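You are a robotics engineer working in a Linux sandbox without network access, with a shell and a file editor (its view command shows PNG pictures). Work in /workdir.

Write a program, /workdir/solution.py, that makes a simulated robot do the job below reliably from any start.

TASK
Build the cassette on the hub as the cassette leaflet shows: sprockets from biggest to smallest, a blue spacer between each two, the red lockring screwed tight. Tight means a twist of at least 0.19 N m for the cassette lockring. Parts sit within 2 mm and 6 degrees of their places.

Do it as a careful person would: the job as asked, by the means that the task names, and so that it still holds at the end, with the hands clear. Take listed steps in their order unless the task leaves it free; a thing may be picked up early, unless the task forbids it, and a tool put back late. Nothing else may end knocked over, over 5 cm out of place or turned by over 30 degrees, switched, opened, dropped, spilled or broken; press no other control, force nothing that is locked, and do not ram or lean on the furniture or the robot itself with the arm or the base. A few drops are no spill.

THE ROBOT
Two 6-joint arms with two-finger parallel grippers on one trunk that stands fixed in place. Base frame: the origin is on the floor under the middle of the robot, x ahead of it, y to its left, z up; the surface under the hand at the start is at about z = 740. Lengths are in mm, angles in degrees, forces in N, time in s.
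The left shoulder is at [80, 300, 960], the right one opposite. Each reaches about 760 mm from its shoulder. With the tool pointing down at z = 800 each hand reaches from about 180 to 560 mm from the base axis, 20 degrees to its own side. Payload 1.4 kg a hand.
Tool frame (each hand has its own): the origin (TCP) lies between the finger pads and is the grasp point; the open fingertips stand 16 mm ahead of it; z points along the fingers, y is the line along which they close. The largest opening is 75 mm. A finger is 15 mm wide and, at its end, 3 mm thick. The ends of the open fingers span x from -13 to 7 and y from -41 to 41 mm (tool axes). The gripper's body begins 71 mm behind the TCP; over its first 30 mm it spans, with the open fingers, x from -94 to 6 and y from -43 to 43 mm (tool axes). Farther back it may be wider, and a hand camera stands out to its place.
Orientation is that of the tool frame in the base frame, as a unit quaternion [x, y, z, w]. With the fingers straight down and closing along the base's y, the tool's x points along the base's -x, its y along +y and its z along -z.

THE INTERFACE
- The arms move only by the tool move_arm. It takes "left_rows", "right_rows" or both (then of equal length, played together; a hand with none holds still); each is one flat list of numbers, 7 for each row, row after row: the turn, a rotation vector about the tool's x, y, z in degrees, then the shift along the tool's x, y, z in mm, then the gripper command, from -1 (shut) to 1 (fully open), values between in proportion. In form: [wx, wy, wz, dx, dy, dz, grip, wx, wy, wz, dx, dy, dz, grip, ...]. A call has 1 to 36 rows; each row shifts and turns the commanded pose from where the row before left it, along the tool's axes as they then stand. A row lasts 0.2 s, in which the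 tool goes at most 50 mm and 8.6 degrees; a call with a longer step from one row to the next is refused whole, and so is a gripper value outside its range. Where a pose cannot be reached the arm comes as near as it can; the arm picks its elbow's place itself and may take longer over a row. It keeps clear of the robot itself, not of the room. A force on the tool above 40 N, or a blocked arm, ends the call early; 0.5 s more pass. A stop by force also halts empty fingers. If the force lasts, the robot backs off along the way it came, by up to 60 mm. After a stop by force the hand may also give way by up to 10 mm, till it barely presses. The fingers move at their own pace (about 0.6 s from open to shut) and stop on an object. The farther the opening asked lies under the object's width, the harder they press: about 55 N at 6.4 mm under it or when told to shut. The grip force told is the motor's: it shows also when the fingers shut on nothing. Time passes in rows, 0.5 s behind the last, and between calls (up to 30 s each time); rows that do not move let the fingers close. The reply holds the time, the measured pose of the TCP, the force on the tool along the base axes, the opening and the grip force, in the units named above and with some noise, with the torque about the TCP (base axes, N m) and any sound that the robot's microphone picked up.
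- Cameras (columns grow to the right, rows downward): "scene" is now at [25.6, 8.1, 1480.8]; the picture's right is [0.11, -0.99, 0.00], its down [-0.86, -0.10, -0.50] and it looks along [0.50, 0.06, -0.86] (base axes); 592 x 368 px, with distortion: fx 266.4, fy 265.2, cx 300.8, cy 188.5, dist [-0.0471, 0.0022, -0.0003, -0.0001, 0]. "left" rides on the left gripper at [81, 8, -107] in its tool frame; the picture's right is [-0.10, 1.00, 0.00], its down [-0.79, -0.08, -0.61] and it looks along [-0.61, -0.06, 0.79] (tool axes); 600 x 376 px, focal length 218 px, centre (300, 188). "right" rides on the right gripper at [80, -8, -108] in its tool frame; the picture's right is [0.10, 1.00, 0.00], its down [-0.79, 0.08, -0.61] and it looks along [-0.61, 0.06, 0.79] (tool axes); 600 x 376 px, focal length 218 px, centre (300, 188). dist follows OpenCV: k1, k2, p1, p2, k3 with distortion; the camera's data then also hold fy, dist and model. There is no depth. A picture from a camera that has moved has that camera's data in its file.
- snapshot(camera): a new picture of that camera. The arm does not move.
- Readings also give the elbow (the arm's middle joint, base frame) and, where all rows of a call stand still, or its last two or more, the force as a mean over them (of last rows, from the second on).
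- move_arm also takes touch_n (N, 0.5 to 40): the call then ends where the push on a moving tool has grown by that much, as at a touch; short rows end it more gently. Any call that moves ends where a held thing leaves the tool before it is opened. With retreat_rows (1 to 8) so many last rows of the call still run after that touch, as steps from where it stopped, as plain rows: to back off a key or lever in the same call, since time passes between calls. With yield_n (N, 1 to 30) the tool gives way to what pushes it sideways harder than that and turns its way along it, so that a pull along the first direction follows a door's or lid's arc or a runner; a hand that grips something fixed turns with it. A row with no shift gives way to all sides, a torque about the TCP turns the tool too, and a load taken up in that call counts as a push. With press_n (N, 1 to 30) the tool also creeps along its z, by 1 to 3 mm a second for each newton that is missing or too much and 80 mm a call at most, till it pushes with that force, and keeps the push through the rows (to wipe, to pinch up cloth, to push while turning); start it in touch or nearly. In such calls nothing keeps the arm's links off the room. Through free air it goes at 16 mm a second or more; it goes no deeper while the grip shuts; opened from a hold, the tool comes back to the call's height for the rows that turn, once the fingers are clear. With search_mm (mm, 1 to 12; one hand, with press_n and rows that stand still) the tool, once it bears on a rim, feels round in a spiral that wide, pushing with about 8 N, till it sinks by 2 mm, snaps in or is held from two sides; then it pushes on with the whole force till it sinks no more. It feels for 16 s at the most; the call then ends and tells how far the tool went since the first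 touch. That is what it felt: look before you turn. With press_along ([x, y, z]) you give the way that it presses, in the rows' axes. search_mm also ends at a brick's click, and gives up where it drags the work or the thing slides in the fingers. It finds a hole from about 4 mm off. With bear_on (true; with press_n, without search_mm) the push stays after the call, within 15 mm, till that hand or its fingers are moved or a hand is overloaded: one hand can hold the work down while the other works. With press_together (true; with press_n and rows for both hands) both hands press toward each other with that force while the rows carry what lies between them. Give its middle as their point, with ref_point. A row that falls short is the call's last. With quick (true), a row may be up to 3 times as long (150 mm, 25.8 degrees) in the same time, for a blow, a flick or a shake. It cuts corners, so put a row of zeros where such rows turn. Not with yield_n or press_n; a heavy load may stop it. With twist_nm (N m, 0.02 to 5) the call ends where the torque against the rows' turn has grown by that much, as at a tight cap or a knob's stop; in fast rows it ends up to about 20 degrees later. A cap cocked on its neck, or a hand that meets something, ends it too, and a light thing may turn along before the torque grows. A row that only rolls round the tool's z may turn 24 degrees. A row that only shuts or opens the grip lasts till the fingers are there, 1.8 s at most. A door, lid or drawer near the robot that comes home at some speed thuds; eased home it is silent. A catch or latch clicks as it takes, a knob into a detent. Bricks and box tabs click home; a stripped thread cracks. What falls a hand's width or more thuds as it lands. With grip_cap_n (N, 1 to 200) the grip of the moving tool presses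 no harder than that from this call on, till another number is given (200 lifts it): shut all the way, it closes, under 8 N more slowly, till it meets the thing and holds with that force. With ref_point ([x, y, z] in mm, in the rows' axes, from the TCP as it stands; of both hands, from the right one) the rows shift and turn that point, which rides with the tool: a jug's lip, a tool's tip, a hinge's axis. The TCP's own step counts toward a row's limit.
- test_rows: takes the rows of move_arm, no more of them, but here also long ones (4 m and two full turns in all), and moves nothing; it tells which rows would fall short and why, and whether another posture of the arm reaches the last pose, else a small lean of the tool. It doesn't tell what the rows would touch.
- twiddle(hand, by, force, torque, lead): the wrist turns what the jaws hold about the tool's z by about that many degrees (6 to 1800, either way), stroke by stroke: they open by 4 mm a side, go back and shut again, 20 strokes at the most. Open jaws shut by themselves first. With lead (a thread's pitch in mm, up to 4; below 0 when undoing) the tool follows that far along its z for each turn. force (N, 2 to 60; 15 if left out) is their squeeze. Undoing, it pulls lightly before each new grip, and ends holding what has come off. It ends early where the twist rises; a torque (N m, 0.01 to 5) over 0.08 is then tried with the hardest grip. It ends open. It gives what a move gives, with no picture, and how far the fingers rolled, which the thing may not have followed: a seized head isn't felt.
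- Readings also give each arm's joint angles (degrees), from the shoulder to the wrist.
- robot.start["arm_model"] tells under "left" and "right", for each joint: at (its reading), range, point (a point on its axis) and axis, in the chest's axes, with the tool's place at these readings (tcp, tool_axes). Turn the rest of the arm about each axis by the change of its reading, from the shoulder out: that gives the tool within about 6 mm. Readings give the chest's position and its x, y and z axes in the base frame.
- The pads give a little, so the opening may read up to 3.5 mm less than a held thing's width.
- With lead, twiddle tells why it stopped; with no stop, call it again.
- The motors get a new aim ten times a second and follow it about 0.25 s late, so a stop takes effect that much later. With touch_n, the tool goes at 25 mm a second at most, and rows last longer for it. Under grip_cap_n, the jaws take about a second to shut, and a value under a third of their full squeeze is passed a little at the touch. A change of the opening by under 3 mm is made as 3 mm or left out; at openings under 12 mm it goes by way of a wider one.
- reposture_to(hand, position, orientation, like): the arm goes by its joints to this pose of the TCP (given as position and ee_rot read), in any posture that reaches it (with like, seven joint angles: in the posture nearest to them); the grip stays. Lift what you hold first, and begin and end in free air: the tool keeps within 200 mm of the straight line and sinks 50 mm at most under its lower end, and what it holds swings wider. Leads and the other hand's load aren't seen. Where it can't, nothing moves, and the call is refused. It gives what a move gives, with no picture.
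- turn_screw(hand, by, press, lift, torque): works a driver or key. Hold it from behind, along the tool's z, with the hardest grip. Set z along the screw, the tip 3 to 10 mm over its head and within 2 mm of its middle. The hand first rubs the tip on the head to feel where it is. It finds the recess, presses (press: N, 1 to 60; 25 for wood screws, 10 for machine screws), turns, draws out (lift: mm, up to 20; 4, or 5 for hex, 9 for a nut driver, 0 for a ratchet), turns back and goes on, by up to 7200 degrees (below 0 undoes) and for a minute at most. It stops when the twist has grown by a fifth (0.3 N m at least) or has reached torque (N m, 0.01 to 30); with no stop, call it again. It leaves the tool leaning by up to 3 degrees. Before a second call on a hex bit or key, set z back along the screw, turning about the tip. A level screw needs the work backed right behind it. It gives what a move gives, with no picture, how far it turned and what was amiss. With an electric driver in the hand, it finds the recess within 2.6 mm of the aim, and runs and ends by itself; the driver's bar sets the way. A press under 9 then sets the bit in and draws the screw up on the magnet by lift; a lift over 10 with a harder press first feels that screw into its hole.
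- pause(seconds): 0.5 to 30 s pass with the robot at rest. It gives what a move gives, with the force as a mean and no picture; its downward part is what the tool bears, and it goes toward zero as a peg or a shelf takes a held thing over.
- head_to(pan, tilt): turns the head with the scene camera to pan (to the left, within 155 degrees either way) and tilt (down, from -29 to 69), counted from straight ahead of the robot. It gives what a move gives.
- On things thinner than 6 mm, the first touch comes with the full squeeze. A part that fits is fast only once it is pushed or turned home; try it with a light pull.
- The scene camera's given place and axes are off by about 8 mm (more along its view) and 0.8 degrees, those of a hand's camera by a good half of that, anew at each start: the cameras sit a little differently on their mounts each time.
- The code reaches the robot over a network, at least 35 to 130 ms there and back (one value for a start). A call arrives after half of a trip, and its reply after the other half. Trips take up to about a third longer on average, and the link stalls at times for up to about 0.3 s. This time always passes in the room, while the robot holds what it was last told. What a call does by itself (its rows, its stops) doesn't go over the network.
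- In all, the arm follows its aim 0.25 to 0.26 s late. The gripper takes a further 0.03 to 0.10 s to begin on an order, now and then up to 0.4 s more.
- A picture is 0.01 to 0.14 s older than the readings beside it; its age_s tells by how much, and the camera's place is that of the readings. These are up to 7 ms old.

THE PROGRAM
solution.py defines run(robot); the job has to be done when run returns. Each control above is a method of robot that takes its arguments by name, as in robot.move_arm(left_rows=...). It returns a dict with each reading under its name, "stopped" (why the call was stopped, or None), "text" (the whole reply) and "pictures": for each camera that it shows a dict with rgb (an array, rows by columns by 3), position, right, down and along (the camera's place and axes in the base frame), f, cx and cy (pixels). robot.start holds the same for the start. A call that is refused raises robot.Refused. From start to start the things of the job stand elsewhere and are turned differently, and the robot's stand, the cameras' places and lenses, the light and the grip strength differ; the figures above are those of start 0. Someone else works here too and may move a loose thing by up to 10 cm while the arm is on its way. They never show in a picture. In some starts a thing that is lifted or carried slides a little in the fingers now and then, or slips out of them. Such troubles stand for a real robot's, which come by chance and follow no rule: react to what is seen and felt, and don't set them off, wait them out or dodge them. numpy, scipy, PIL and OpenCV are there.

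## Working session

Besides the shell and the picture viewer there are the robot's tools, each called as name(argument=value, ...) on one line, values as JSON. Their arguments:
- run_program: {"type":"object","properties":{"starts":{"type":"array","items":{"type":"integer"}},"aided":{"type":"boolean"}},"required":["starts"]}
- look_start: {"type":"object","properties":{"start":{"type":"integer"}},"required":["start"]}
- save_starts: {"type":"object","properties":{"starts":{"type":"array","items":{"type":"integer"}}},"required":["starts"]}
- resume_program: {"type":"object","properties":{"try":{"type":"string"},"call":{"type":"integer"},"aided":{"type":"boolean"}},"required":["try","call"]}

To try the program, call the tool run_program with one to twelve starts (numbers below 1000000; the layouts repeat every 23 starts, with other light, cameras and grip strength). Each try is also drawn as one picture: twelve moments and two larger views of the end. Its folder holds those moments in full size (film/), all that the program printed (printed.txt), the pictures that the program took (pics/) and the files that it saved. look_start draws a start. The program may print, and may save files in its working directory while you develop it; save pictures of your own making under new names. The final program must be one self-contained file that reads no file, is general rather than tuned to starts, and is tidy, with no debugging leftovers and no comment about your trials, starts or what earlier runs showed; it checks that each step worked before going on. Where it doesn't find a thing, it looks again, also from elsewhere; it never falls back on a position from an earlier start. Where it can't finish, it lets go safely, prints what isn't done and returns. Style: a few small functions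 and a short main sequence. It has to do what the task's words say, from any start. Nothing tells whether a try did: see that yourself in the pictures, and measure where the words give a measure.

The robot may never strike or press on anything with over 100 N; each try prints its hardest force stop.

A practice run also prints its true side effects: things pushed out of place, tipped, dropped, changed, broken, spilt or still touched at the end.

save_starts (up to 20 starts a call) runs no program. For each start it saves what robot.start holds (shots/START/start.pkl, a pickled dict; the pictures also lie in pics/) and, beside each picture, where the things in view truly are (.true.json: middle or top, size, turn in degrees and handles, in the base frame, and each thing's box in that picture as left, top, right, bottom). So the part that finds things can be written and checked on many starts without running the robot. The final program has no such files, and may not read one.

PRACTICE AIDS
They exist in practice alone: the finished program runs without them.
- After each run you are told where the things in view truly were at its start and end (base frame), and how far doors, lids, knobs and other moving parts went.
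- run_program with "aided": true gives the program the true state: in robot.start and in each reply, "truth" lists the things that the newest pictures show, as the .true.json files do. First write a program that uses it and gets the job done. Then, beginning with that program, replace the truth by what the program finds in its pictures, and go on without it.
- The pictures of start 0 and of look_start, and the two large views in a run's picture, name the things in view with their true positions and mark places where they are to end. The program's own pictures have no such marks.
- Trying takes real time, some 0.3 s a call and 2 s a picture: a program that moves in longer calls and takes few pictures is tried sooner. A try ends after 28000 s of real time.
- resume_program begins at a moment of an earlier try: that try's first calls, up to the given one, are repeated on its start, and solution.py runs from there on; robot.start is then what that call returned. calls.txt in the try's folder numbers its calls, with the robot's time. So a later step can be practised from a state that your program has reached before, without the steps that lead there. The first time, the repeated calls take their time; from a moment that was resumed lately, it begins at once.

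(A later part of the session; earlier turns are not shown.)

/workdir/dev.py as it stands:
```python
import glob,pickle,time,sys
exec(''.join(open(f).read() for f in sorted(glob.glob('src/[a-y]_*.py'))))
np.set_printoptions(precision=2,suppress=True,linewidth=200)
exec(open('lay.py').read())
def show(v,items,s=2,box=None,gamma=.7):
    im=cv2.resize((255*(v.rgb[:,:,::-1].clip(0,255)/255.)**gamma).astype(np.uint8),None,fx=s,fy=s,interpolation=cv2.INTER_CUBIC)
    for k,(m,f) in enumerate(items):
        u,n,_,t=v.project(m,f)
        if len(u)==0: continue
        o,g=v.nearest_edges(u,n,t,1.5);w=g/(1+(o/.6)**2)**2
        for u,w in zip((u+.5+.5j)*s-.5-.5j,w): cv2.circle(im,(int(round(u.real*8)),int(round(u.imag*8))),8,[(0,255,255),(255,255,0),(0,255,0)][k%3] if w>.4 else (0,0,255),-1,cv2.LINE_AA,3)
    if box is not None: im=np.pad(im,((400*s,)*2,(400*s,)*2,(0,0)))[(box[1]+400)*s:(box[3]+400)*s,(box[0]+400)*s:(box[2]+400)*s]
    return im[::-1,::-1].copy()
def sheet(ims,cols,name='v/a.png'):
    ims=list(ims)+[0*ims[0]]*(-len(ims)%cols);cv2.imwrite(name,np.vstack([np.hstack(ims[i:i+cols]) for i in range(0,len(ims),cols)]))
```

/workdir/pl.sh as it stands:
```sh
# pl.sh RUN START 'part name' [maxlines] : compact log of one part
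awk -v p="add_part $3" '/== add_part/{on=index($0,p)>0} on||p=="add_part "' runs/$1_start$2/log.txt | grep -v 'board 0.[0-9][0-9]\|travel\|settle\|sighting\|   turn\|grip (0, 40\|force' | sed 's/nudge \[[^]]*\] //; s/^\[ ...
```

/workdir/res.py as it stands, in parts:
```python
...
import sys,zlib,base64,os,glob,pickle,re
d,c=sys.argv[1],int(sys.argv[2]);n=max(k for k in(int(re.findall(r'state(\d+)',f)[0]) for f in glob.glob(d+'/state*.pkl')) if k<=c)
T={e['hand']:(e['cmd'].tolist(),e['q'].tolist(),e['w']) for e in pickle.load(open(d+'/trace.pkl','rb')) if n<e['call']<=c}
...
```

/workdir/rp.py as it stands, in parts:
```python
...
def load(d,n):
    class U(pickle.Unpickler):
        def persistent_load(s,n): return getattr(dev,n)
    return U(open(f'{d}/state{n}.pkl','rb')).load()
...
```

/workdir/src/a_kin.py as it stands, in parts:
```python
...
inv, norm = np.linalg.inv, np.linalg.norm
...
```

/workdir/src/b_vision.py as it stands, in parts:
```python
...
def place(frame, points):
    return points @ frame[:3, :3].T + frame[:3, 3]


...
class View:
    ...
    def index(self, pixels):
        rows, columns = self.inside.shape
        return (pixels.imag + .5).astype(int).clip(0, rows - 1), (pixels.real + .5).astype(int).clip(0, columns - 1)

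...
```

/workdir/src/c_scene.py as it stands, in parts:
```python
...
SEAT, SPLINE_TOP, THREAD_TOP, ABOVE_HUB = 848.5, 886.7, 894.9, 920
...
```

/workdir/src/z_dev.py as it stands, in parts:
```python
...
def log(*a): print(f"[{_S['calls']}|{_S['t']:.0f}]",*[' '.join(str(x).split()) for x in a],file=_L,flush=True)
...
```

```bash
cd /workdir && cat ov.py rp.py | cut -c1-240; for s in 24 25 26 27 28 29 30 31 32 33 36; do echo "$s: $(awk '/== screw_tight/{on=1} /TROUBLE/{on=0} on' runs/029_start$s/log.txt | grep ' part ' | sed 's/^\[\([0-9]*\)|.*part \([0-9.]*\).*ONHUB \(\[[^]]*\]\).*/\1 \2\3/' | awk '!s[$1]++' | tr '\n' ' ')"; done | cut -c1-330
```

```text
# ov.py RUNDIR SCALE HALF n n n ... : overlays; HALF=0 whole picture, else crop round the last fitted thing
from dev import *
d=sys.argv[1];s=int(sys.argv[2]);half=int(sys.argv[3]);I=pickle.load(open(d+'/fits.pkl','rb'));ims=[]
for a in sys.argv[4:]:
    n=int(a.rstrip('r'));v=View(dict(rgb=cv2.imread(f'{d}/p{n:04d}.png')[:,:,::-1],f=217.6,cx=300,cy=188));it=[(np.float64(i[1]),i[3]) for i in I if i[0]==n and len(i[1])];box=None
    if half: c=v.pixel(place(it[-1][1],it[-1][0][:,:3].mean(0)));x,y=int(np.clip(c.real,0,600)),int(np.clip(c.imag,0,376));box=(x-half,y-half*3//4,x+half,y+half*3//4)
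    im=show(v,[] if a[-1]=='r' else it,s,box);cv2.putText(im,a,(4,16),0,.6,(255,255,255),2);ims.append(im)
sheet(ims,max(1,min(len(ims),1400//ims[0].shape[1])))
# rp.py TAG RUN starts.. : replay perception on a recorded run
from dev import *
import dev,re,os
dev.log=lambda *a:None
cv2.setNumThreads(1)
def load(d,n):
    class U(pickle.Unpickler):
        def persistent_load(s,n): return getattr(dev,n)
    return U(open(f'{d}/state{n}.pkl','rb')).load()
def pic(d,n): return dict(rgb=cv2.imread(f'{d}/p{n:04d}.png')[:,:,::-1],f=F,cx=300,cy=188)
F=pickle.load(open('shots/0/start.pkl','rb'))['pictures']['left']['f']
def replay(d,out):
    L=open(d+'/log.txt').read().split('\n');T=pickle.load(open(d+'/trace.pkl','rb'));TC={e['call']:e for e in T}
    i0=next(i for i,l in enumerate(L) if '== step' in l);c0=int(L[i0][1:L[i0].index('|')]);b=load(d,c0);b.waiting=cassette();done=c0;lastpic=0
    if hasattr(b,'stack_up'): b.hub_model=HUB
    for i,l in enumerate(L[i0:-1],i0):
        c=int(l[1:l.index('|')]);w=l.split('] ',1)[1]
        for k in range(done+1,c+1):
            if k in TC: e=TC[k];a=b.arms[e['hand']];a.note(chain(a.hand,e['q'])[-1]);a.opening=e['w'];mover=a
        done=c
        if w.startswith('== step'):
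            p=b.waiting[0];b.expect(p,p.frame,[2,2,4,.5,2,1] if p.wide else [.5,.5,3,2,2,.3]);st='take';first=1
        elif w.startswith('== '): st=w.split()[1]
        elif w.startswith('pic'):
            arm=b.arms['left' if w.split()[1]=='l' else 'right'];view=b.look(arm,pic(d,c))
        elif w.startswith('part') and c!=lastpic:
            lastpic=c;sp=c-1 in TC and TC[c-1]['rows'] in(19,27) and st=='put_on' and '==' not in L[i-2]
            if sp: b.belief.loosen('part',SLIP/3)
            if st=='take' and not p.holder and not first: b.belief.loosen('part',[.7,.7,.7,.5,.5,.5] if p.wide else [.2,.2,.7,.5,.5,.1])
            first=0
            for k in range(3):
                ok=b.match(arm,view,p.model,b.pose,.3)
                if ok or not p.holder: break
                b.belief.loosen('part',1.5*SLIP)
            if sp or st=='seated': out.append(dict(d=d,c=c,name=p.name,st=st,ok=ok,pose=inv(b.hub())@b.pose(),cam=(inv(b.hub())@arm.camera())[:3,3],seat=SEAT+sum(1.8 if q.teeth else 2.65 for q in b.stack)+(.9 if p.teeth else 1.325),hub=b.be
        elif w.startswith('grip (0,)') and st=='take':
            held=inv(mover.tool())@b.pose();held[1,3]=float(re.search(r'inhand \[ ?\S+ (\S+)',' '.join(L[i:i+5]))[1]) if p.wide else 0
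            b.expect(p,mover.tool()@held,SLIP+(0,0,4*p.wide,0,0,0),mover)
        elif w.startswith('grip (0,)'): pass
        elif w.startswith('grip') and st=='hand_over': b.expect(p,b.pose(),[3,3,3,2,2,2],b.other(mover))
        elif w.startswith('grip') and st=='put_on':
            b.expect(p,b.hub(b.stack_top()+p.half)@turn(Z*heading_of((inv(b.hub())@b.pose())[:3,0])),[3,3,3,.5,.5,4]);st='seated'
        elif w.startswith(('SEATED','TROUBLE')):
            if st=='put_on' and w[0]=='T': b.expect(p,b.hub(b.stack_top()+p.half)@turn(Z*heading_of((inv(b.hub())@b.pose())[:3,0])),np.ones(6))
            if st in('put_on','seated'):
                if hasattr(b,'stack_up'): b.stack_up()
                else: b.stack.append(b.waiting.pop(0))
            else: b.waiting.pop(0);b.expect(p,shift(0,0,0),np.ones(6))
            st=''
            if len(b.waiting)==1: break
    return b
if __name__=='__main__':
    exec(os.environ.get('X',''),vars(dev))
    for s in sys.argv[3:]:
        out=[];replay(f'runs/{sys.argv[2]}_start{s}',out);pickle.dump(out,open(f'v/rp_{sys.argv[1]}_{s}.pkl','wb'))
24: 733 0.55[ -0.6 -0.4 896. ] 746 0.55[ -1. -1. 896.] 761 0.51[ -1.3 -1.3 895.9] 775 0.49[ -1.6 -1.5 895.8] 791 0.48[ -1.8 -1.5 895.5] 807 0.52[ -1.8 -1.6 895.1] 822 0.47[ -2. -1.7 894.8] 837 0.55[ -0.1 0.8 893.6] 899 0.56[ -1.6 2.1 890. ] 
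25: 848 0.55[ 0.1 -0.2 895.2] 864 0.53[ 0.1 -0.3 894.9] 878 0.52[ 0.2 -0.3 894.4] 891 0.50[ 0.4 -0.4 894.2] 905 0.51[ 0.4 -0.4 893.6] 921 0.52[ 0.1 0. 892.8] 937 0.52[ -0.1 0.1 892.3] 957 0.51[ 0.4 -0.3 892.1] 
26: 838 0.51[ -0.5 -0.6 896.1] 851 0.50[ -0.6 -0.9 895.7] 864 0.53[ -0.8 -1. 895.5] 878 0.51[ -1. -1.3 895.2] 891 0.50[ -1.2 -1.4 895. ] 907 0.51[ -0.8 -1.3 894.2] 923 0.51[ -0.9 -1.6 894.1] 942 0.59[ -0.2 0.4 893.1] 
27: 723 0.52[ -0.5 -0.6 895.9] 739 0.52[ -0.5 -0.5 895.4] 752 0.58[ -1. -0.9 895.4] 768 0.55[ -1.2 -1. 895.2] 784 0.50[ -1.2 -1.2 894.9] 799 0.48[ -1.4 -1.3 894.6] 815 0.53[ -1.6 -1.4 894.4] 829 0.60[ -0.2 0.5 893.4] 
28: 657 0.56[ -0.5 -0.4 895.9] 672 0.53[ -0.7 -0.7 895.9] 687 0.52[ -1. -0.9 895.6] 703 0.49[ -1.2 -0.9 895.3] 719 0.49[ -1.5 -1.1 895.1] 732 0.47[ -1.5 -1.1 894.7] 748 0.46[ -1.5 -1. 894.3] 764 0.47[ -1.6 -1.3 894. ] 773 0.48[ -1. -0.1 893.3] 
29: 720 0.51[ 0.3 -0.5 895.8] 734 0.50[ 0.8 -0.9 895.5] 750 0.56[ 0.3 -0.1 894.5] 764 0.54[ 0.5 -0.6 894.3] 778 0.52[ 0.7 -0.7 894.1] 793 0.49[ 0.9 -1. 893.7] 807 0.48[ 0.9 -1. 893.4] 821 0.54[ 0.9 -0.1 891.9] 
30: 681 0.56[ 0.3 -0.5 895.7] 697 0.58[ 0.2 -0.5 895.2] 711 0.56[ 0.4 -0.6 894.9] 725 0.55[ 0.3 -0.6 894.5] 738 0.51[ 0.4 -0.6 894.1] 754 0.54[ 0.5 -0.9 893.8] 768 0.54[ 0.5 -1.1 893.5] 787 0.52[ -0.2 -0.2 892.8] 
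31: 677 0.51[ -0.8 -0.3 896. ] 693 0.56[ -0.9 -0.7 895.8] 709 0.53[ -0.9 -0.8 895.4] 722 0.51[ -1.3 -1. 895.2] 738 0.54[ -1.2 -1. 894.8] 751 0.50[ -1.6 -1.2 894.6] 765 0.56[ -1.7 -1.2 894.4] 786 0.56[ 0.3 0.4 893.3] 
32: 966 0.56[ -0.6 -0.7 896.1] 982 0.55[ -0.9 -1. 896. ] 996 0.51[ -1.4 -1.3 896. ] 1010 0.48[ -1.5 -1.4 895.7] 1026 0.46[ -1.7 -1.6 895.5] 1042 0.49[ -1.9 -1.8 895.2] 1057 0.47[ -2. -1.9 894.8] 1072 0.56[ -0.3 0.7 893.7] 1097 0.48[ -1.3 -1.4 893.9] 1128 0.50[ -0.3 -0.6 892.8] 
33: 807 0.55[ -0.8 -0.4 895.8] 823 0.57[ -1. -0.6 895.7] 837 0.58[ -1.3 -0.8 895.5] 853 0.54[ -1.3 -0.9 895.3] 869 0.56[ -1.7 -1.1 895.1] 884 0.62[ -2. -1.2 895. ] 900 0.59[ -2. -1.3 894.6] 915 0.53[ -2.1 -1.3 894.3] 929 0.50[ -1.2 -0.3 893.7] 
36: 920 0.54[ -0.8 -0.7 896.4] 933 0.54[ -1. -1. 896.1] 946 0.51[ -1.3 -1.2 895.8] 959 0.52[ -1.5 -1.3 895.6] 973 0.55[ -1.6 -1.5 895.3] 988 0.54[ -1.7 -1.5 894.9] 1001 0.53[ -1.8 -1.6 894.6] 1020 0.61[ 0.1 0.5 893.4] 
```

```bash
cd /workdir && python3 ov.py runs/029_start36 4 56 814 814r 840 840r 1018 1018r; ls runs/029_start36/p10[12]*.png
```

```text
runs/029_start36/p1020.png[ WARN:0@1.023] global loadsave.cpp:275 findDecoder imread_('runs/029_start36/p1018.png'): can't open/read file: check file path/integrity
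Traceback (most recent call last):
  File "/workdir/ov.py", line 5, in <module>
    n=int(a.rstrip('r'));v=View(dict(rgb=cv2.imread(f'{d}/p{n:04d}.png')[:,:,::-1],f=217.6,cx=300,cy=188));it=[(np.float64(i[1]),i[3]) for i in I if i[0]==n and len(i[1])];box=None
                                         ~~~~~~~~~~~~~~~~~~~~~~~~~~~~~~~^^^^^^^^^^
TypeError: 'NoneType' object is not subscriptable
```

```bash
cd /workdir && python3 ov.py runs/029_start36 5 46 814 840 1001 814r 840r 1001r
```

```text
(no output)
```

View /workdir/v/a.png

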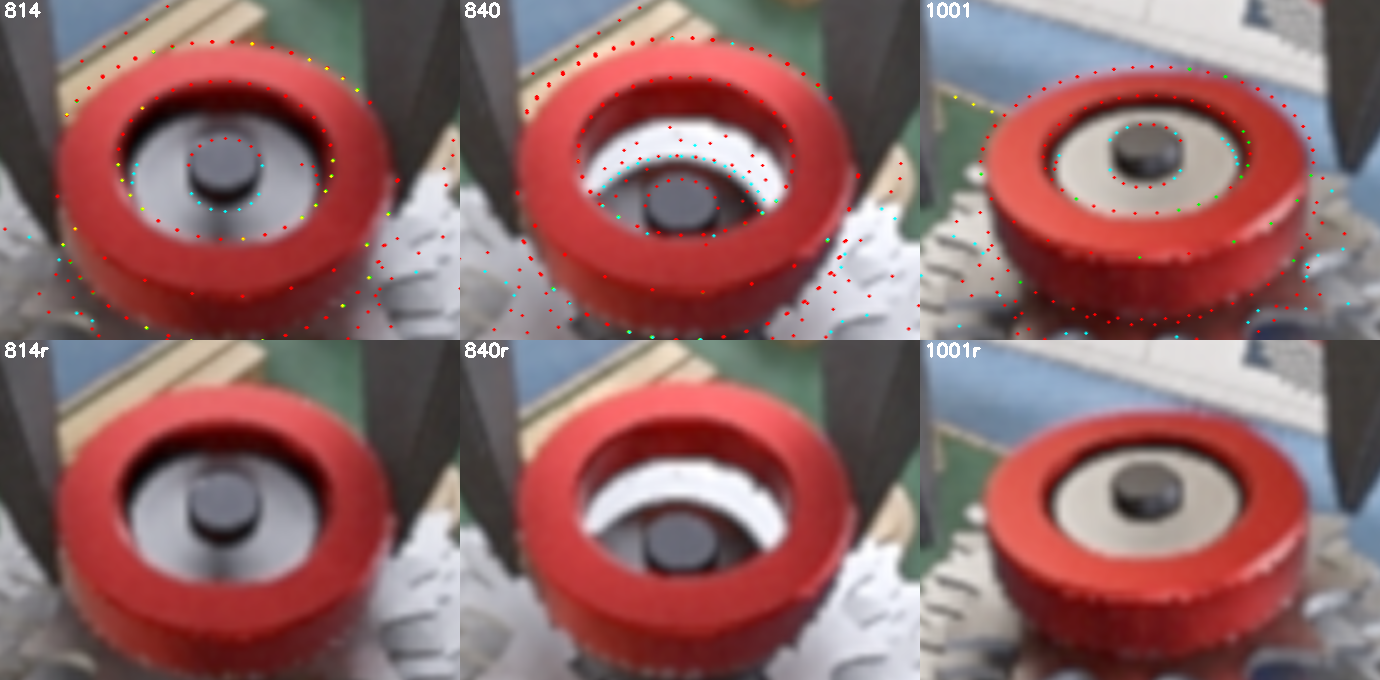

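```bash
cd /workdir && cat > t12.py <<'E'
from rp import *
np.set_printoptions(precision=1)
vec=lambda s:np.array(s.split(),float)
name=sys.argv[1]
for d in sorted(glob.glob('runs/029_start*')):
    T=pickle.load(open(d+'/trace.pkl','rb'));TC={e['call']:e for e in T};on=0;o=[];held=None;sp=0;dl=0
    for l in open(d+'/log.txt'):
        c=int(l[1:l.index('|')])
        if '== add_part' in l: on=name in l
        if 'TROUBLE' in l or 'screw_tight' in l: on=0
        if not on: continue
        if ' pic' in l and 'board' in l: dl=vec(re.search(r'board [^[]*\[([^]]*)',l)[1])
        m=re.search(r' at \[([^]]*)',l)
        if m and held is None: p=vec(m[1])
        if 'grip (0' in l: held=place(inv(TC[c]['tool']),p);held[1]=0;o.append(str(held[::2]))
        if 'inhand' in l and sp!=-1 and len(o)==1: o.append('1st'+str(vec(re.search(r'inhand \[([^]]*)',l)[1])[::2]))
        if 'spiral' in l: sp=c
        if 'inhand' in l and sp:
            h=vec(re.search(r'inhand \[([^]]*)',l)[1]);q=vec(re.search(r'ONHUB \[([^]]*)',l)[1])
            if len(o)==2: o.append('hub'+str(h[::2])+' |')
            b=load(d,max(n for n in (int(re.findall(r'state(\d+)',f)[0]) for f in glob.glob(d+'/state*')) if n<c));ray=h-b.holder.mount[:3,3];ray/=norm(ray)
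            o.append(str(q+TC[sp]['tool'][:3,:3]@(ray*((held-h)@ray))));sp=0
    print(d[-2:],' '.join(' '.join(o).split()).replace('[ ','['))
E
python3 t12.py lockring; python3 t12.py 'spacer 8';python3 t12.py '13-'
```

```text
23 [0. 13.5] 1st[2.7 8.9] hub[2.6 8.9] | [5.3 -4.5 899.9] [3.4 -4. 899.6] [6. -3.6 899.8] [5.4 -3.8 899.8]
24 [1.7 13.5] 1st[2.8 12.7] hub[4.5 9.8] | [3.1 -4.3 899.6] [3. -3.3 899.7] [5.5 -4.1 899.8] [1.9 -1.7 894.6]
25 [1.8 12.4] 1st[3.3 10.5] hub[3.6 10. ] | [2.5 -2.4 900.5] [3. -3.1 900.8] [0.1 -0.1 895.5] [2.6 -0.2 900.6]
26 [1. 12.1] 1st[0.5 11.8] hub[2.3 8.6] | [1.1 -1.1 894.2]
27 [2.6 11.3] 1st[3.8 9.8] hub[3.4 10.3] | [2.4 -2.6 901. ] [-0.5 0.5 895.9]
28 [3.3 11.3] 1st[6.1 7.1] hub[5.4 8.1] | [4.5 -3.5 900.1] [1.3 -1.2 895. ]
29 [2.6 11.5] 1st[4.1 9.3] hub[4.1 9.2] | [3. -3.8 900.8] [3.4 -2.9 900.8] [3.9 -2.1 901. ] [3.6 -0.5 900.9]
30 [1.9 12.1] 1st[3.6 10.5] hub[3.8 10. ] | [1.3 -2.6 894.5]
31 [2.6 11.8] 1st[3.5 11. ] hub[3.7 10.4] | [2.6 -1.6 900.5] [2.6 -1.5 900.5] [0.1 -0.3 895.5]
32 [3. 12.5] 1st[3.9 10. ] hub[4.1 9.6] | [3.8 -3.8 900.7] [4.9 -3.1 900.6] [5.1 -2.8 900.6] [4.1 -2.2 900.6]
33 [1.9 13.3] 1st[3.2 11.9] hub[3.4 11.4] | [0.5 -0.5 895.2]
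36 [1.7 11.3] 1st[0.6 11.9] hub[4. 6.6] | [0.5 -0.5 894.8] [1. -0.7 894.7] [2.3 -3.1 900.1] [2.4 -2.8 900.2]
23 [1.5 14.4] 1st[3.2 12.9] hub[2.7 13.6] | [1.3 0.8 885.9] [1.2 0.7 886. ] [1.5 0.6 886. ] [-1.1 1.7 886.3]
24 [1.9 13.3] 1st[1.7 13.1] hub[1.5 13.5] | [-0.3 -0.9 886.7]
25 [2.3 13.1] 1st[2.4 12.9] hub[2.2 13.2] | [-0.3 0.7 886.9] [0.1 0.1 886.6] [-0.3 0.1 886.6] [-1.6 1.5 886.9]
26 [2.4 14.5] 1st[2.2 14.8] hub[2.2 14.6] | [0.7 -0.3 886.8] [-1.4 1.6 886.8] [1.6 0.9 886.2] [-1. 0.5 887. ]
27 [1.4 12.5] 1st[1.8 12.4] hub[1.4 13.1] | [0.8 -0.1 887.6] [-0.1 -1.3 887.5] [0.8 -0.7 887.4] [0.2 0.9 887.7]
28 [1.4 13. ] 1st[3. 11.9] hub[1.7 13.7] | [-1. 0.7 886.6]
29 [2.1 13.8] 1st[1.9 15.1] hub[2.5 14. ] | [0. 0.3 885.8]
30 [3.8 14. ] 1st[1.7 14.7] hub[1.8 14.5] | [-1.7 -1.6 887.5] [-1.9 -0.4 887.5] [-0.1 -0.6 886.8]
31 [2.3 14.7] 1st[2.4 14.3] hub[2.2 14.2] | [0.6 0.6 886. ]
32 [2.7 14.5] 1st[2.8 13.7] hub[2.7 13.9] | [0.2 0.6 886.3]
33 [0.3 14.9] 1st[1.2 13.7] hub[0.8 14.1] | [-0.8 0.6 885.8]
36 [2.5 13.8] 1st[2.6 12.4] hub[2.5 12.5] | [0.3 1.3 887.1] [-0.8 0. 887.1] [0.8 1.9 887. ] [0.1 2.2 887. ]
23 [2. 13.7] 1st[1.6 13.3] hub[1.6 13.3] | [-0.1 -0.3 886.7] [0. -0.4 886.7] [0.2 -0.7 887.3] [1. -0.6 887. ]
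24 [2.3 13.3] 1st[1.9 13.3] hub[2. 13.2] | [0.1 -0.4 887.2] [0.1 -0.6 887.1] [-0.3 -0.3 887.2] [-0.2 -0.3 887. ]
25 [3.5 13.2] 1st[2.7 13.4] hub[2.7 13.4] | [-0.3 0.7 887.3] [-0.5 0.1 887.1] [-0.8 0.7 887. ]
26 [2.4 13.5] 1st[2.2 13.3] hub[2.1 13.4] | [0.1 -0.5 886.6]
27 [2.7 13.2] 1st[2.2 13.1] hub[2.2 13.2] | [0.4 0.1 887.6] [0.4 -0.9 887.5] [0.7 -0.5 887.8] [0.8 0.4 887.9]
28 [2.6 13.4] 1st[2.4 13.5] hub[2.5 13.5] | [0. 0.5 886.8]
29 [2.7 13.7] 1st[2.1 14. ] hub[2. 14.1] | [-1. 0.1 887.3] [-0.3 -0.1 887.1] [-0.1 0.5 887.3] [-0.5 -0. 887. ]
30 [4.2 13.2] 1st[3.5 13.7] hub[3.8 13.2] | [-0.5 0.3 886. ]
31 [3.1 14.1] 1st[2.6 14.2] hub[2.6 14.3] | [-0.4 0.1 886.3]
32 [2.3 13.5] 1st[1.9 13.4] hub[1.9 13.4] | [0.6 -0.4 887.4] [-0. -0.5 887.2] [-0. -0.6 887.5] [-0.4 -0.4 887.5]
33 [2.7 12.3] 1st[1.7 13.1] hub[1.7 13.1] | [-1.4 0.5 887.9] [-1.5 0.8 888.3] [-0.9 0.4 888. ] [-0.8 0.5 888.3]
36 [1.4 12.4] 1st[1.2 12.6] hub[1. 12.8] | [-0.3 0.4 887.8] [-0.5 -0. 887.7] [-0.2 -0.9 887.8] [0.1 0.1 887.7]
```

```bash
cd /workdir && grep -h -B14 'pressed' runs/02[349]_*/log.txt | grep 'pressed\|plan' | cut -c1-70 | paste - - | sed 's/  */ /g' | head -14; cat > t13.py <<'E'
from rp import *
vec=lambda s:np.array(s.split(),float)
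R={}
for d in sorted(glob.glob('runs/029_start*')):
    T=pickle.load(open(d+'/trace.pkl','rb'));TC={e['call']:e for e in T};top=SEAT;k=0
    for l in open(d+'/log.txt'):
        c=int(l[1:l.index('|')])
        if '== add_part' in l: name=l.split('add_part ')[1][:8]
        if 'SEATED' in l: top+=(1.8,2.65)[k%2];k+=1
        if 'spiral' in l or '   down' in l:
            if k>11 and 'spiral' in l: R.setdefault(name,[]).append(round(float(place(TC[c]['tool'],np.array([6,0,16]))[2]-top),1))
for k,v in R.items(): print(k,sorted(v))
E
python3 t13.py
```

```text
[48|118] plan left [-0. 0.] depth 0.9 [-34.1 29.4 110.8 35.3 -1.3 -10.	[58|155] pressed [ 0.1 -0.2 0.1 0.3 -0.7 -1.3]
[142|328] pressed [-0.2 -0.3 0. -2.1 0.3 -2.2]	[372|685] plan right [-20. 0.] depth 0.9 [ 24.8 68.7 31.9 59.3 6.5 -12
[389|713] pressed [ 0.1 0.4 0.1 3.5 -0.7 -1.3]	[413|771] plan right [-0. 0.] depth 0.9 [23.6 70.8 28.1 80.9 1.4 88.1]
[421|796] pressed [ 0.3 -0.2 -0.2 -1. -0.9 0. ]	[265|690] plan right [-0. 0.] depth 0.9 [-21.8 32.6 105. 39.8 1.2 -6.5
[272|711] pressed [-0. 0.1 -0.1 0.9 -0.6 -1.2]	[47|102] plan left [-15. 0.] depth 0.9 [-11.9 22.4 122.6 22.3 5.5 -13.
[53|121] pressed [ 0.2 0.2 0.1 0.4 -0.9 -1.7]	[243|482] pressed [-0. 0.1 0.2 1.1 -1.8 -0.4]
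[718|1177] plan left [-0. 0.] depth 1.3 [-37.2 42.3 49.1 74.8 -1.4 -0.	[728|1192] pressed [ 0. -0. 0.1 0.1 -0.4 0.8]
[924|1536] plan left [-35. 0.] depth 3.0 [-38.8 40.9 48.8 73.3 9. -19.	[933|1549] pressed [-0.5 2. -0. 9.2 0.6 8.3]
[870|1323] pressed [ 0.2 1. 0. 3.5 -0.8 2.5]	[945|1467] pressed [-0.1 0.6 0.1 1.9 0.7 4.2]
[972|1532] plan left [-25. 0.] depth 3.0 [-37.2 35.6 61. 60.9 -0.6 -1.	[979|1542] pressed [-0.1 1.1 0.2 6. 0.1 2.1]
[1006|1607] plan left [-20. 0.] depth 3.0 [-39.1 41.2 50.8 71.7 7.8 -2	[1017|1621] pressed [ 0.1 0.1 -0. 1.1 -0.5 0.6]
[1053|1700] pressed [-0.2 0.8 0.2 4.6 0.1 1.9]	[683|1053] pressed [-0.1 0.1 0.3 -0.8 -0.1 1.4]
[649|1019] pressed [-0.2 -0.1 0. 0. 0.9 1.4]	[758|1179] pressed [-0.3 0.6 0.2 2. 0.8 1.9]
[885|1449] pressed [-0.1 2.5 -0.1 12.9 -0.2 7.8]	[691|1095] pressed [-0.6 0.7 0.2 2.4 0.9 5.1]
15-tooth [-1.9, -1.2, -1.2, -1.0, -0.9, -0.8, -0.8, -0.7, -0.4, -0.4, 0.3, 1.4]
spacer 7 [0.8, 1.0, 1.1, 1.1, 1.2, 1.3, 1.3, 1.3, 1.4, 1.4, 1.5, 1.8, 2.3, 3.0, 3.1]
14-tooth [-2.5, -2.2, -2.0, -2.0, -1.4, -1.3, -1.2, -1.0, -0.9, -0.8, -0.8, -0.8]
spacer 8 [-0.1, -0.1, 0.1, 0.4, 0.4, 0.4, 0.5, 0.5, 0.6, 0.6, 0.6, 0.6, 0.9, 1.0, 1.0, 1.0, 1.1, 1.1, 1.1, 1.1, 1.1, 1.1, 1.2, 1.2, 1.3, 1.3, 1.3, 1.3, 1.4, 1.4, 1.5, 1.5, 1.8, 1.9, 2.2, 2.3]
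13-tooth [-3.7, -3.1, -2.5, -2.4, -2.3, -2.1, -2.1, -1.8, -1.7, -1.7, -1.6, -1.6, -1.6, -1.5, -1.5, -1.3, -1.3, -1.3, -1.2, -1.2, -1.2, -1.2, -1.1, -1.1, -0.9, -0.9, -0.9, -0.9, -0.8, -0.8, -0.8, -0.8, -0.5, -0.4, -0.2]
lockring [1.2, 1.6, 1.6, 1.7, 2.5, 2.8, 2.8, 3.2, 3.5, 3.6, 3.8, 4.0, 5.1, 5.4, 5.7, 6.4, 6.4, 6.7, 6.9, 7.1, 7.2, 7.2, 7.3, 7.3, 7.8, 8.0, 8.1, 8.1, 8.1, 8.2, 8.2, 8.2, 8.3, 8.3, 8.3, 8.4, 8.5, 8.5, 8.5, 8.5, 8.6, 8.6, 8.7, 8.7, 8.7, 8.8, 8.8, 8.9, 8.9, 8.9, 9.1, 10.2, 10.3, 10.4, 10.4, 10.5]
```

```bash
cd /workdir && ls src && wc -l src/* && cat mk.sh && cat ed.py
```

```text
a_kin.py
b_vision.py
c_scene.py
d_track.py
e_arm.py
f_bench.py
g_task.py
z_dev.py
z_modes.py
   96 src/a_kin.py
  192 src/b_vision.py
   74 src/c_scene.py
   49 src/d_track.py
  167 src/e_arm.py
  213 src/f_bench.py
  542 src/g_task.py
  103 src/z_dev.py
    1 src/z_modes.py
 1437 total
cat src/[a-z]_*.py > solution.py && python3 -c "import ast;ast.parse(open('solution.py').read())"
def P(f): return f if '.' in f else f'src/{f}.py'
def sub(f,*pairs):
    f=P(f);s=open(f).read()
    for a,b in zip(pairs[::2],pairs[1::2]):
        assert a in s,a
        s=s.replace(a,b)
    open(f,'w').write(s)
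def cut(f,a,b,new):
    f=P(f);s=open(f).read();i=s.index(a);j=s.index(b,i+1) if b else len(s);open(f,'w').write(s[:i]+new+s[j:])
```

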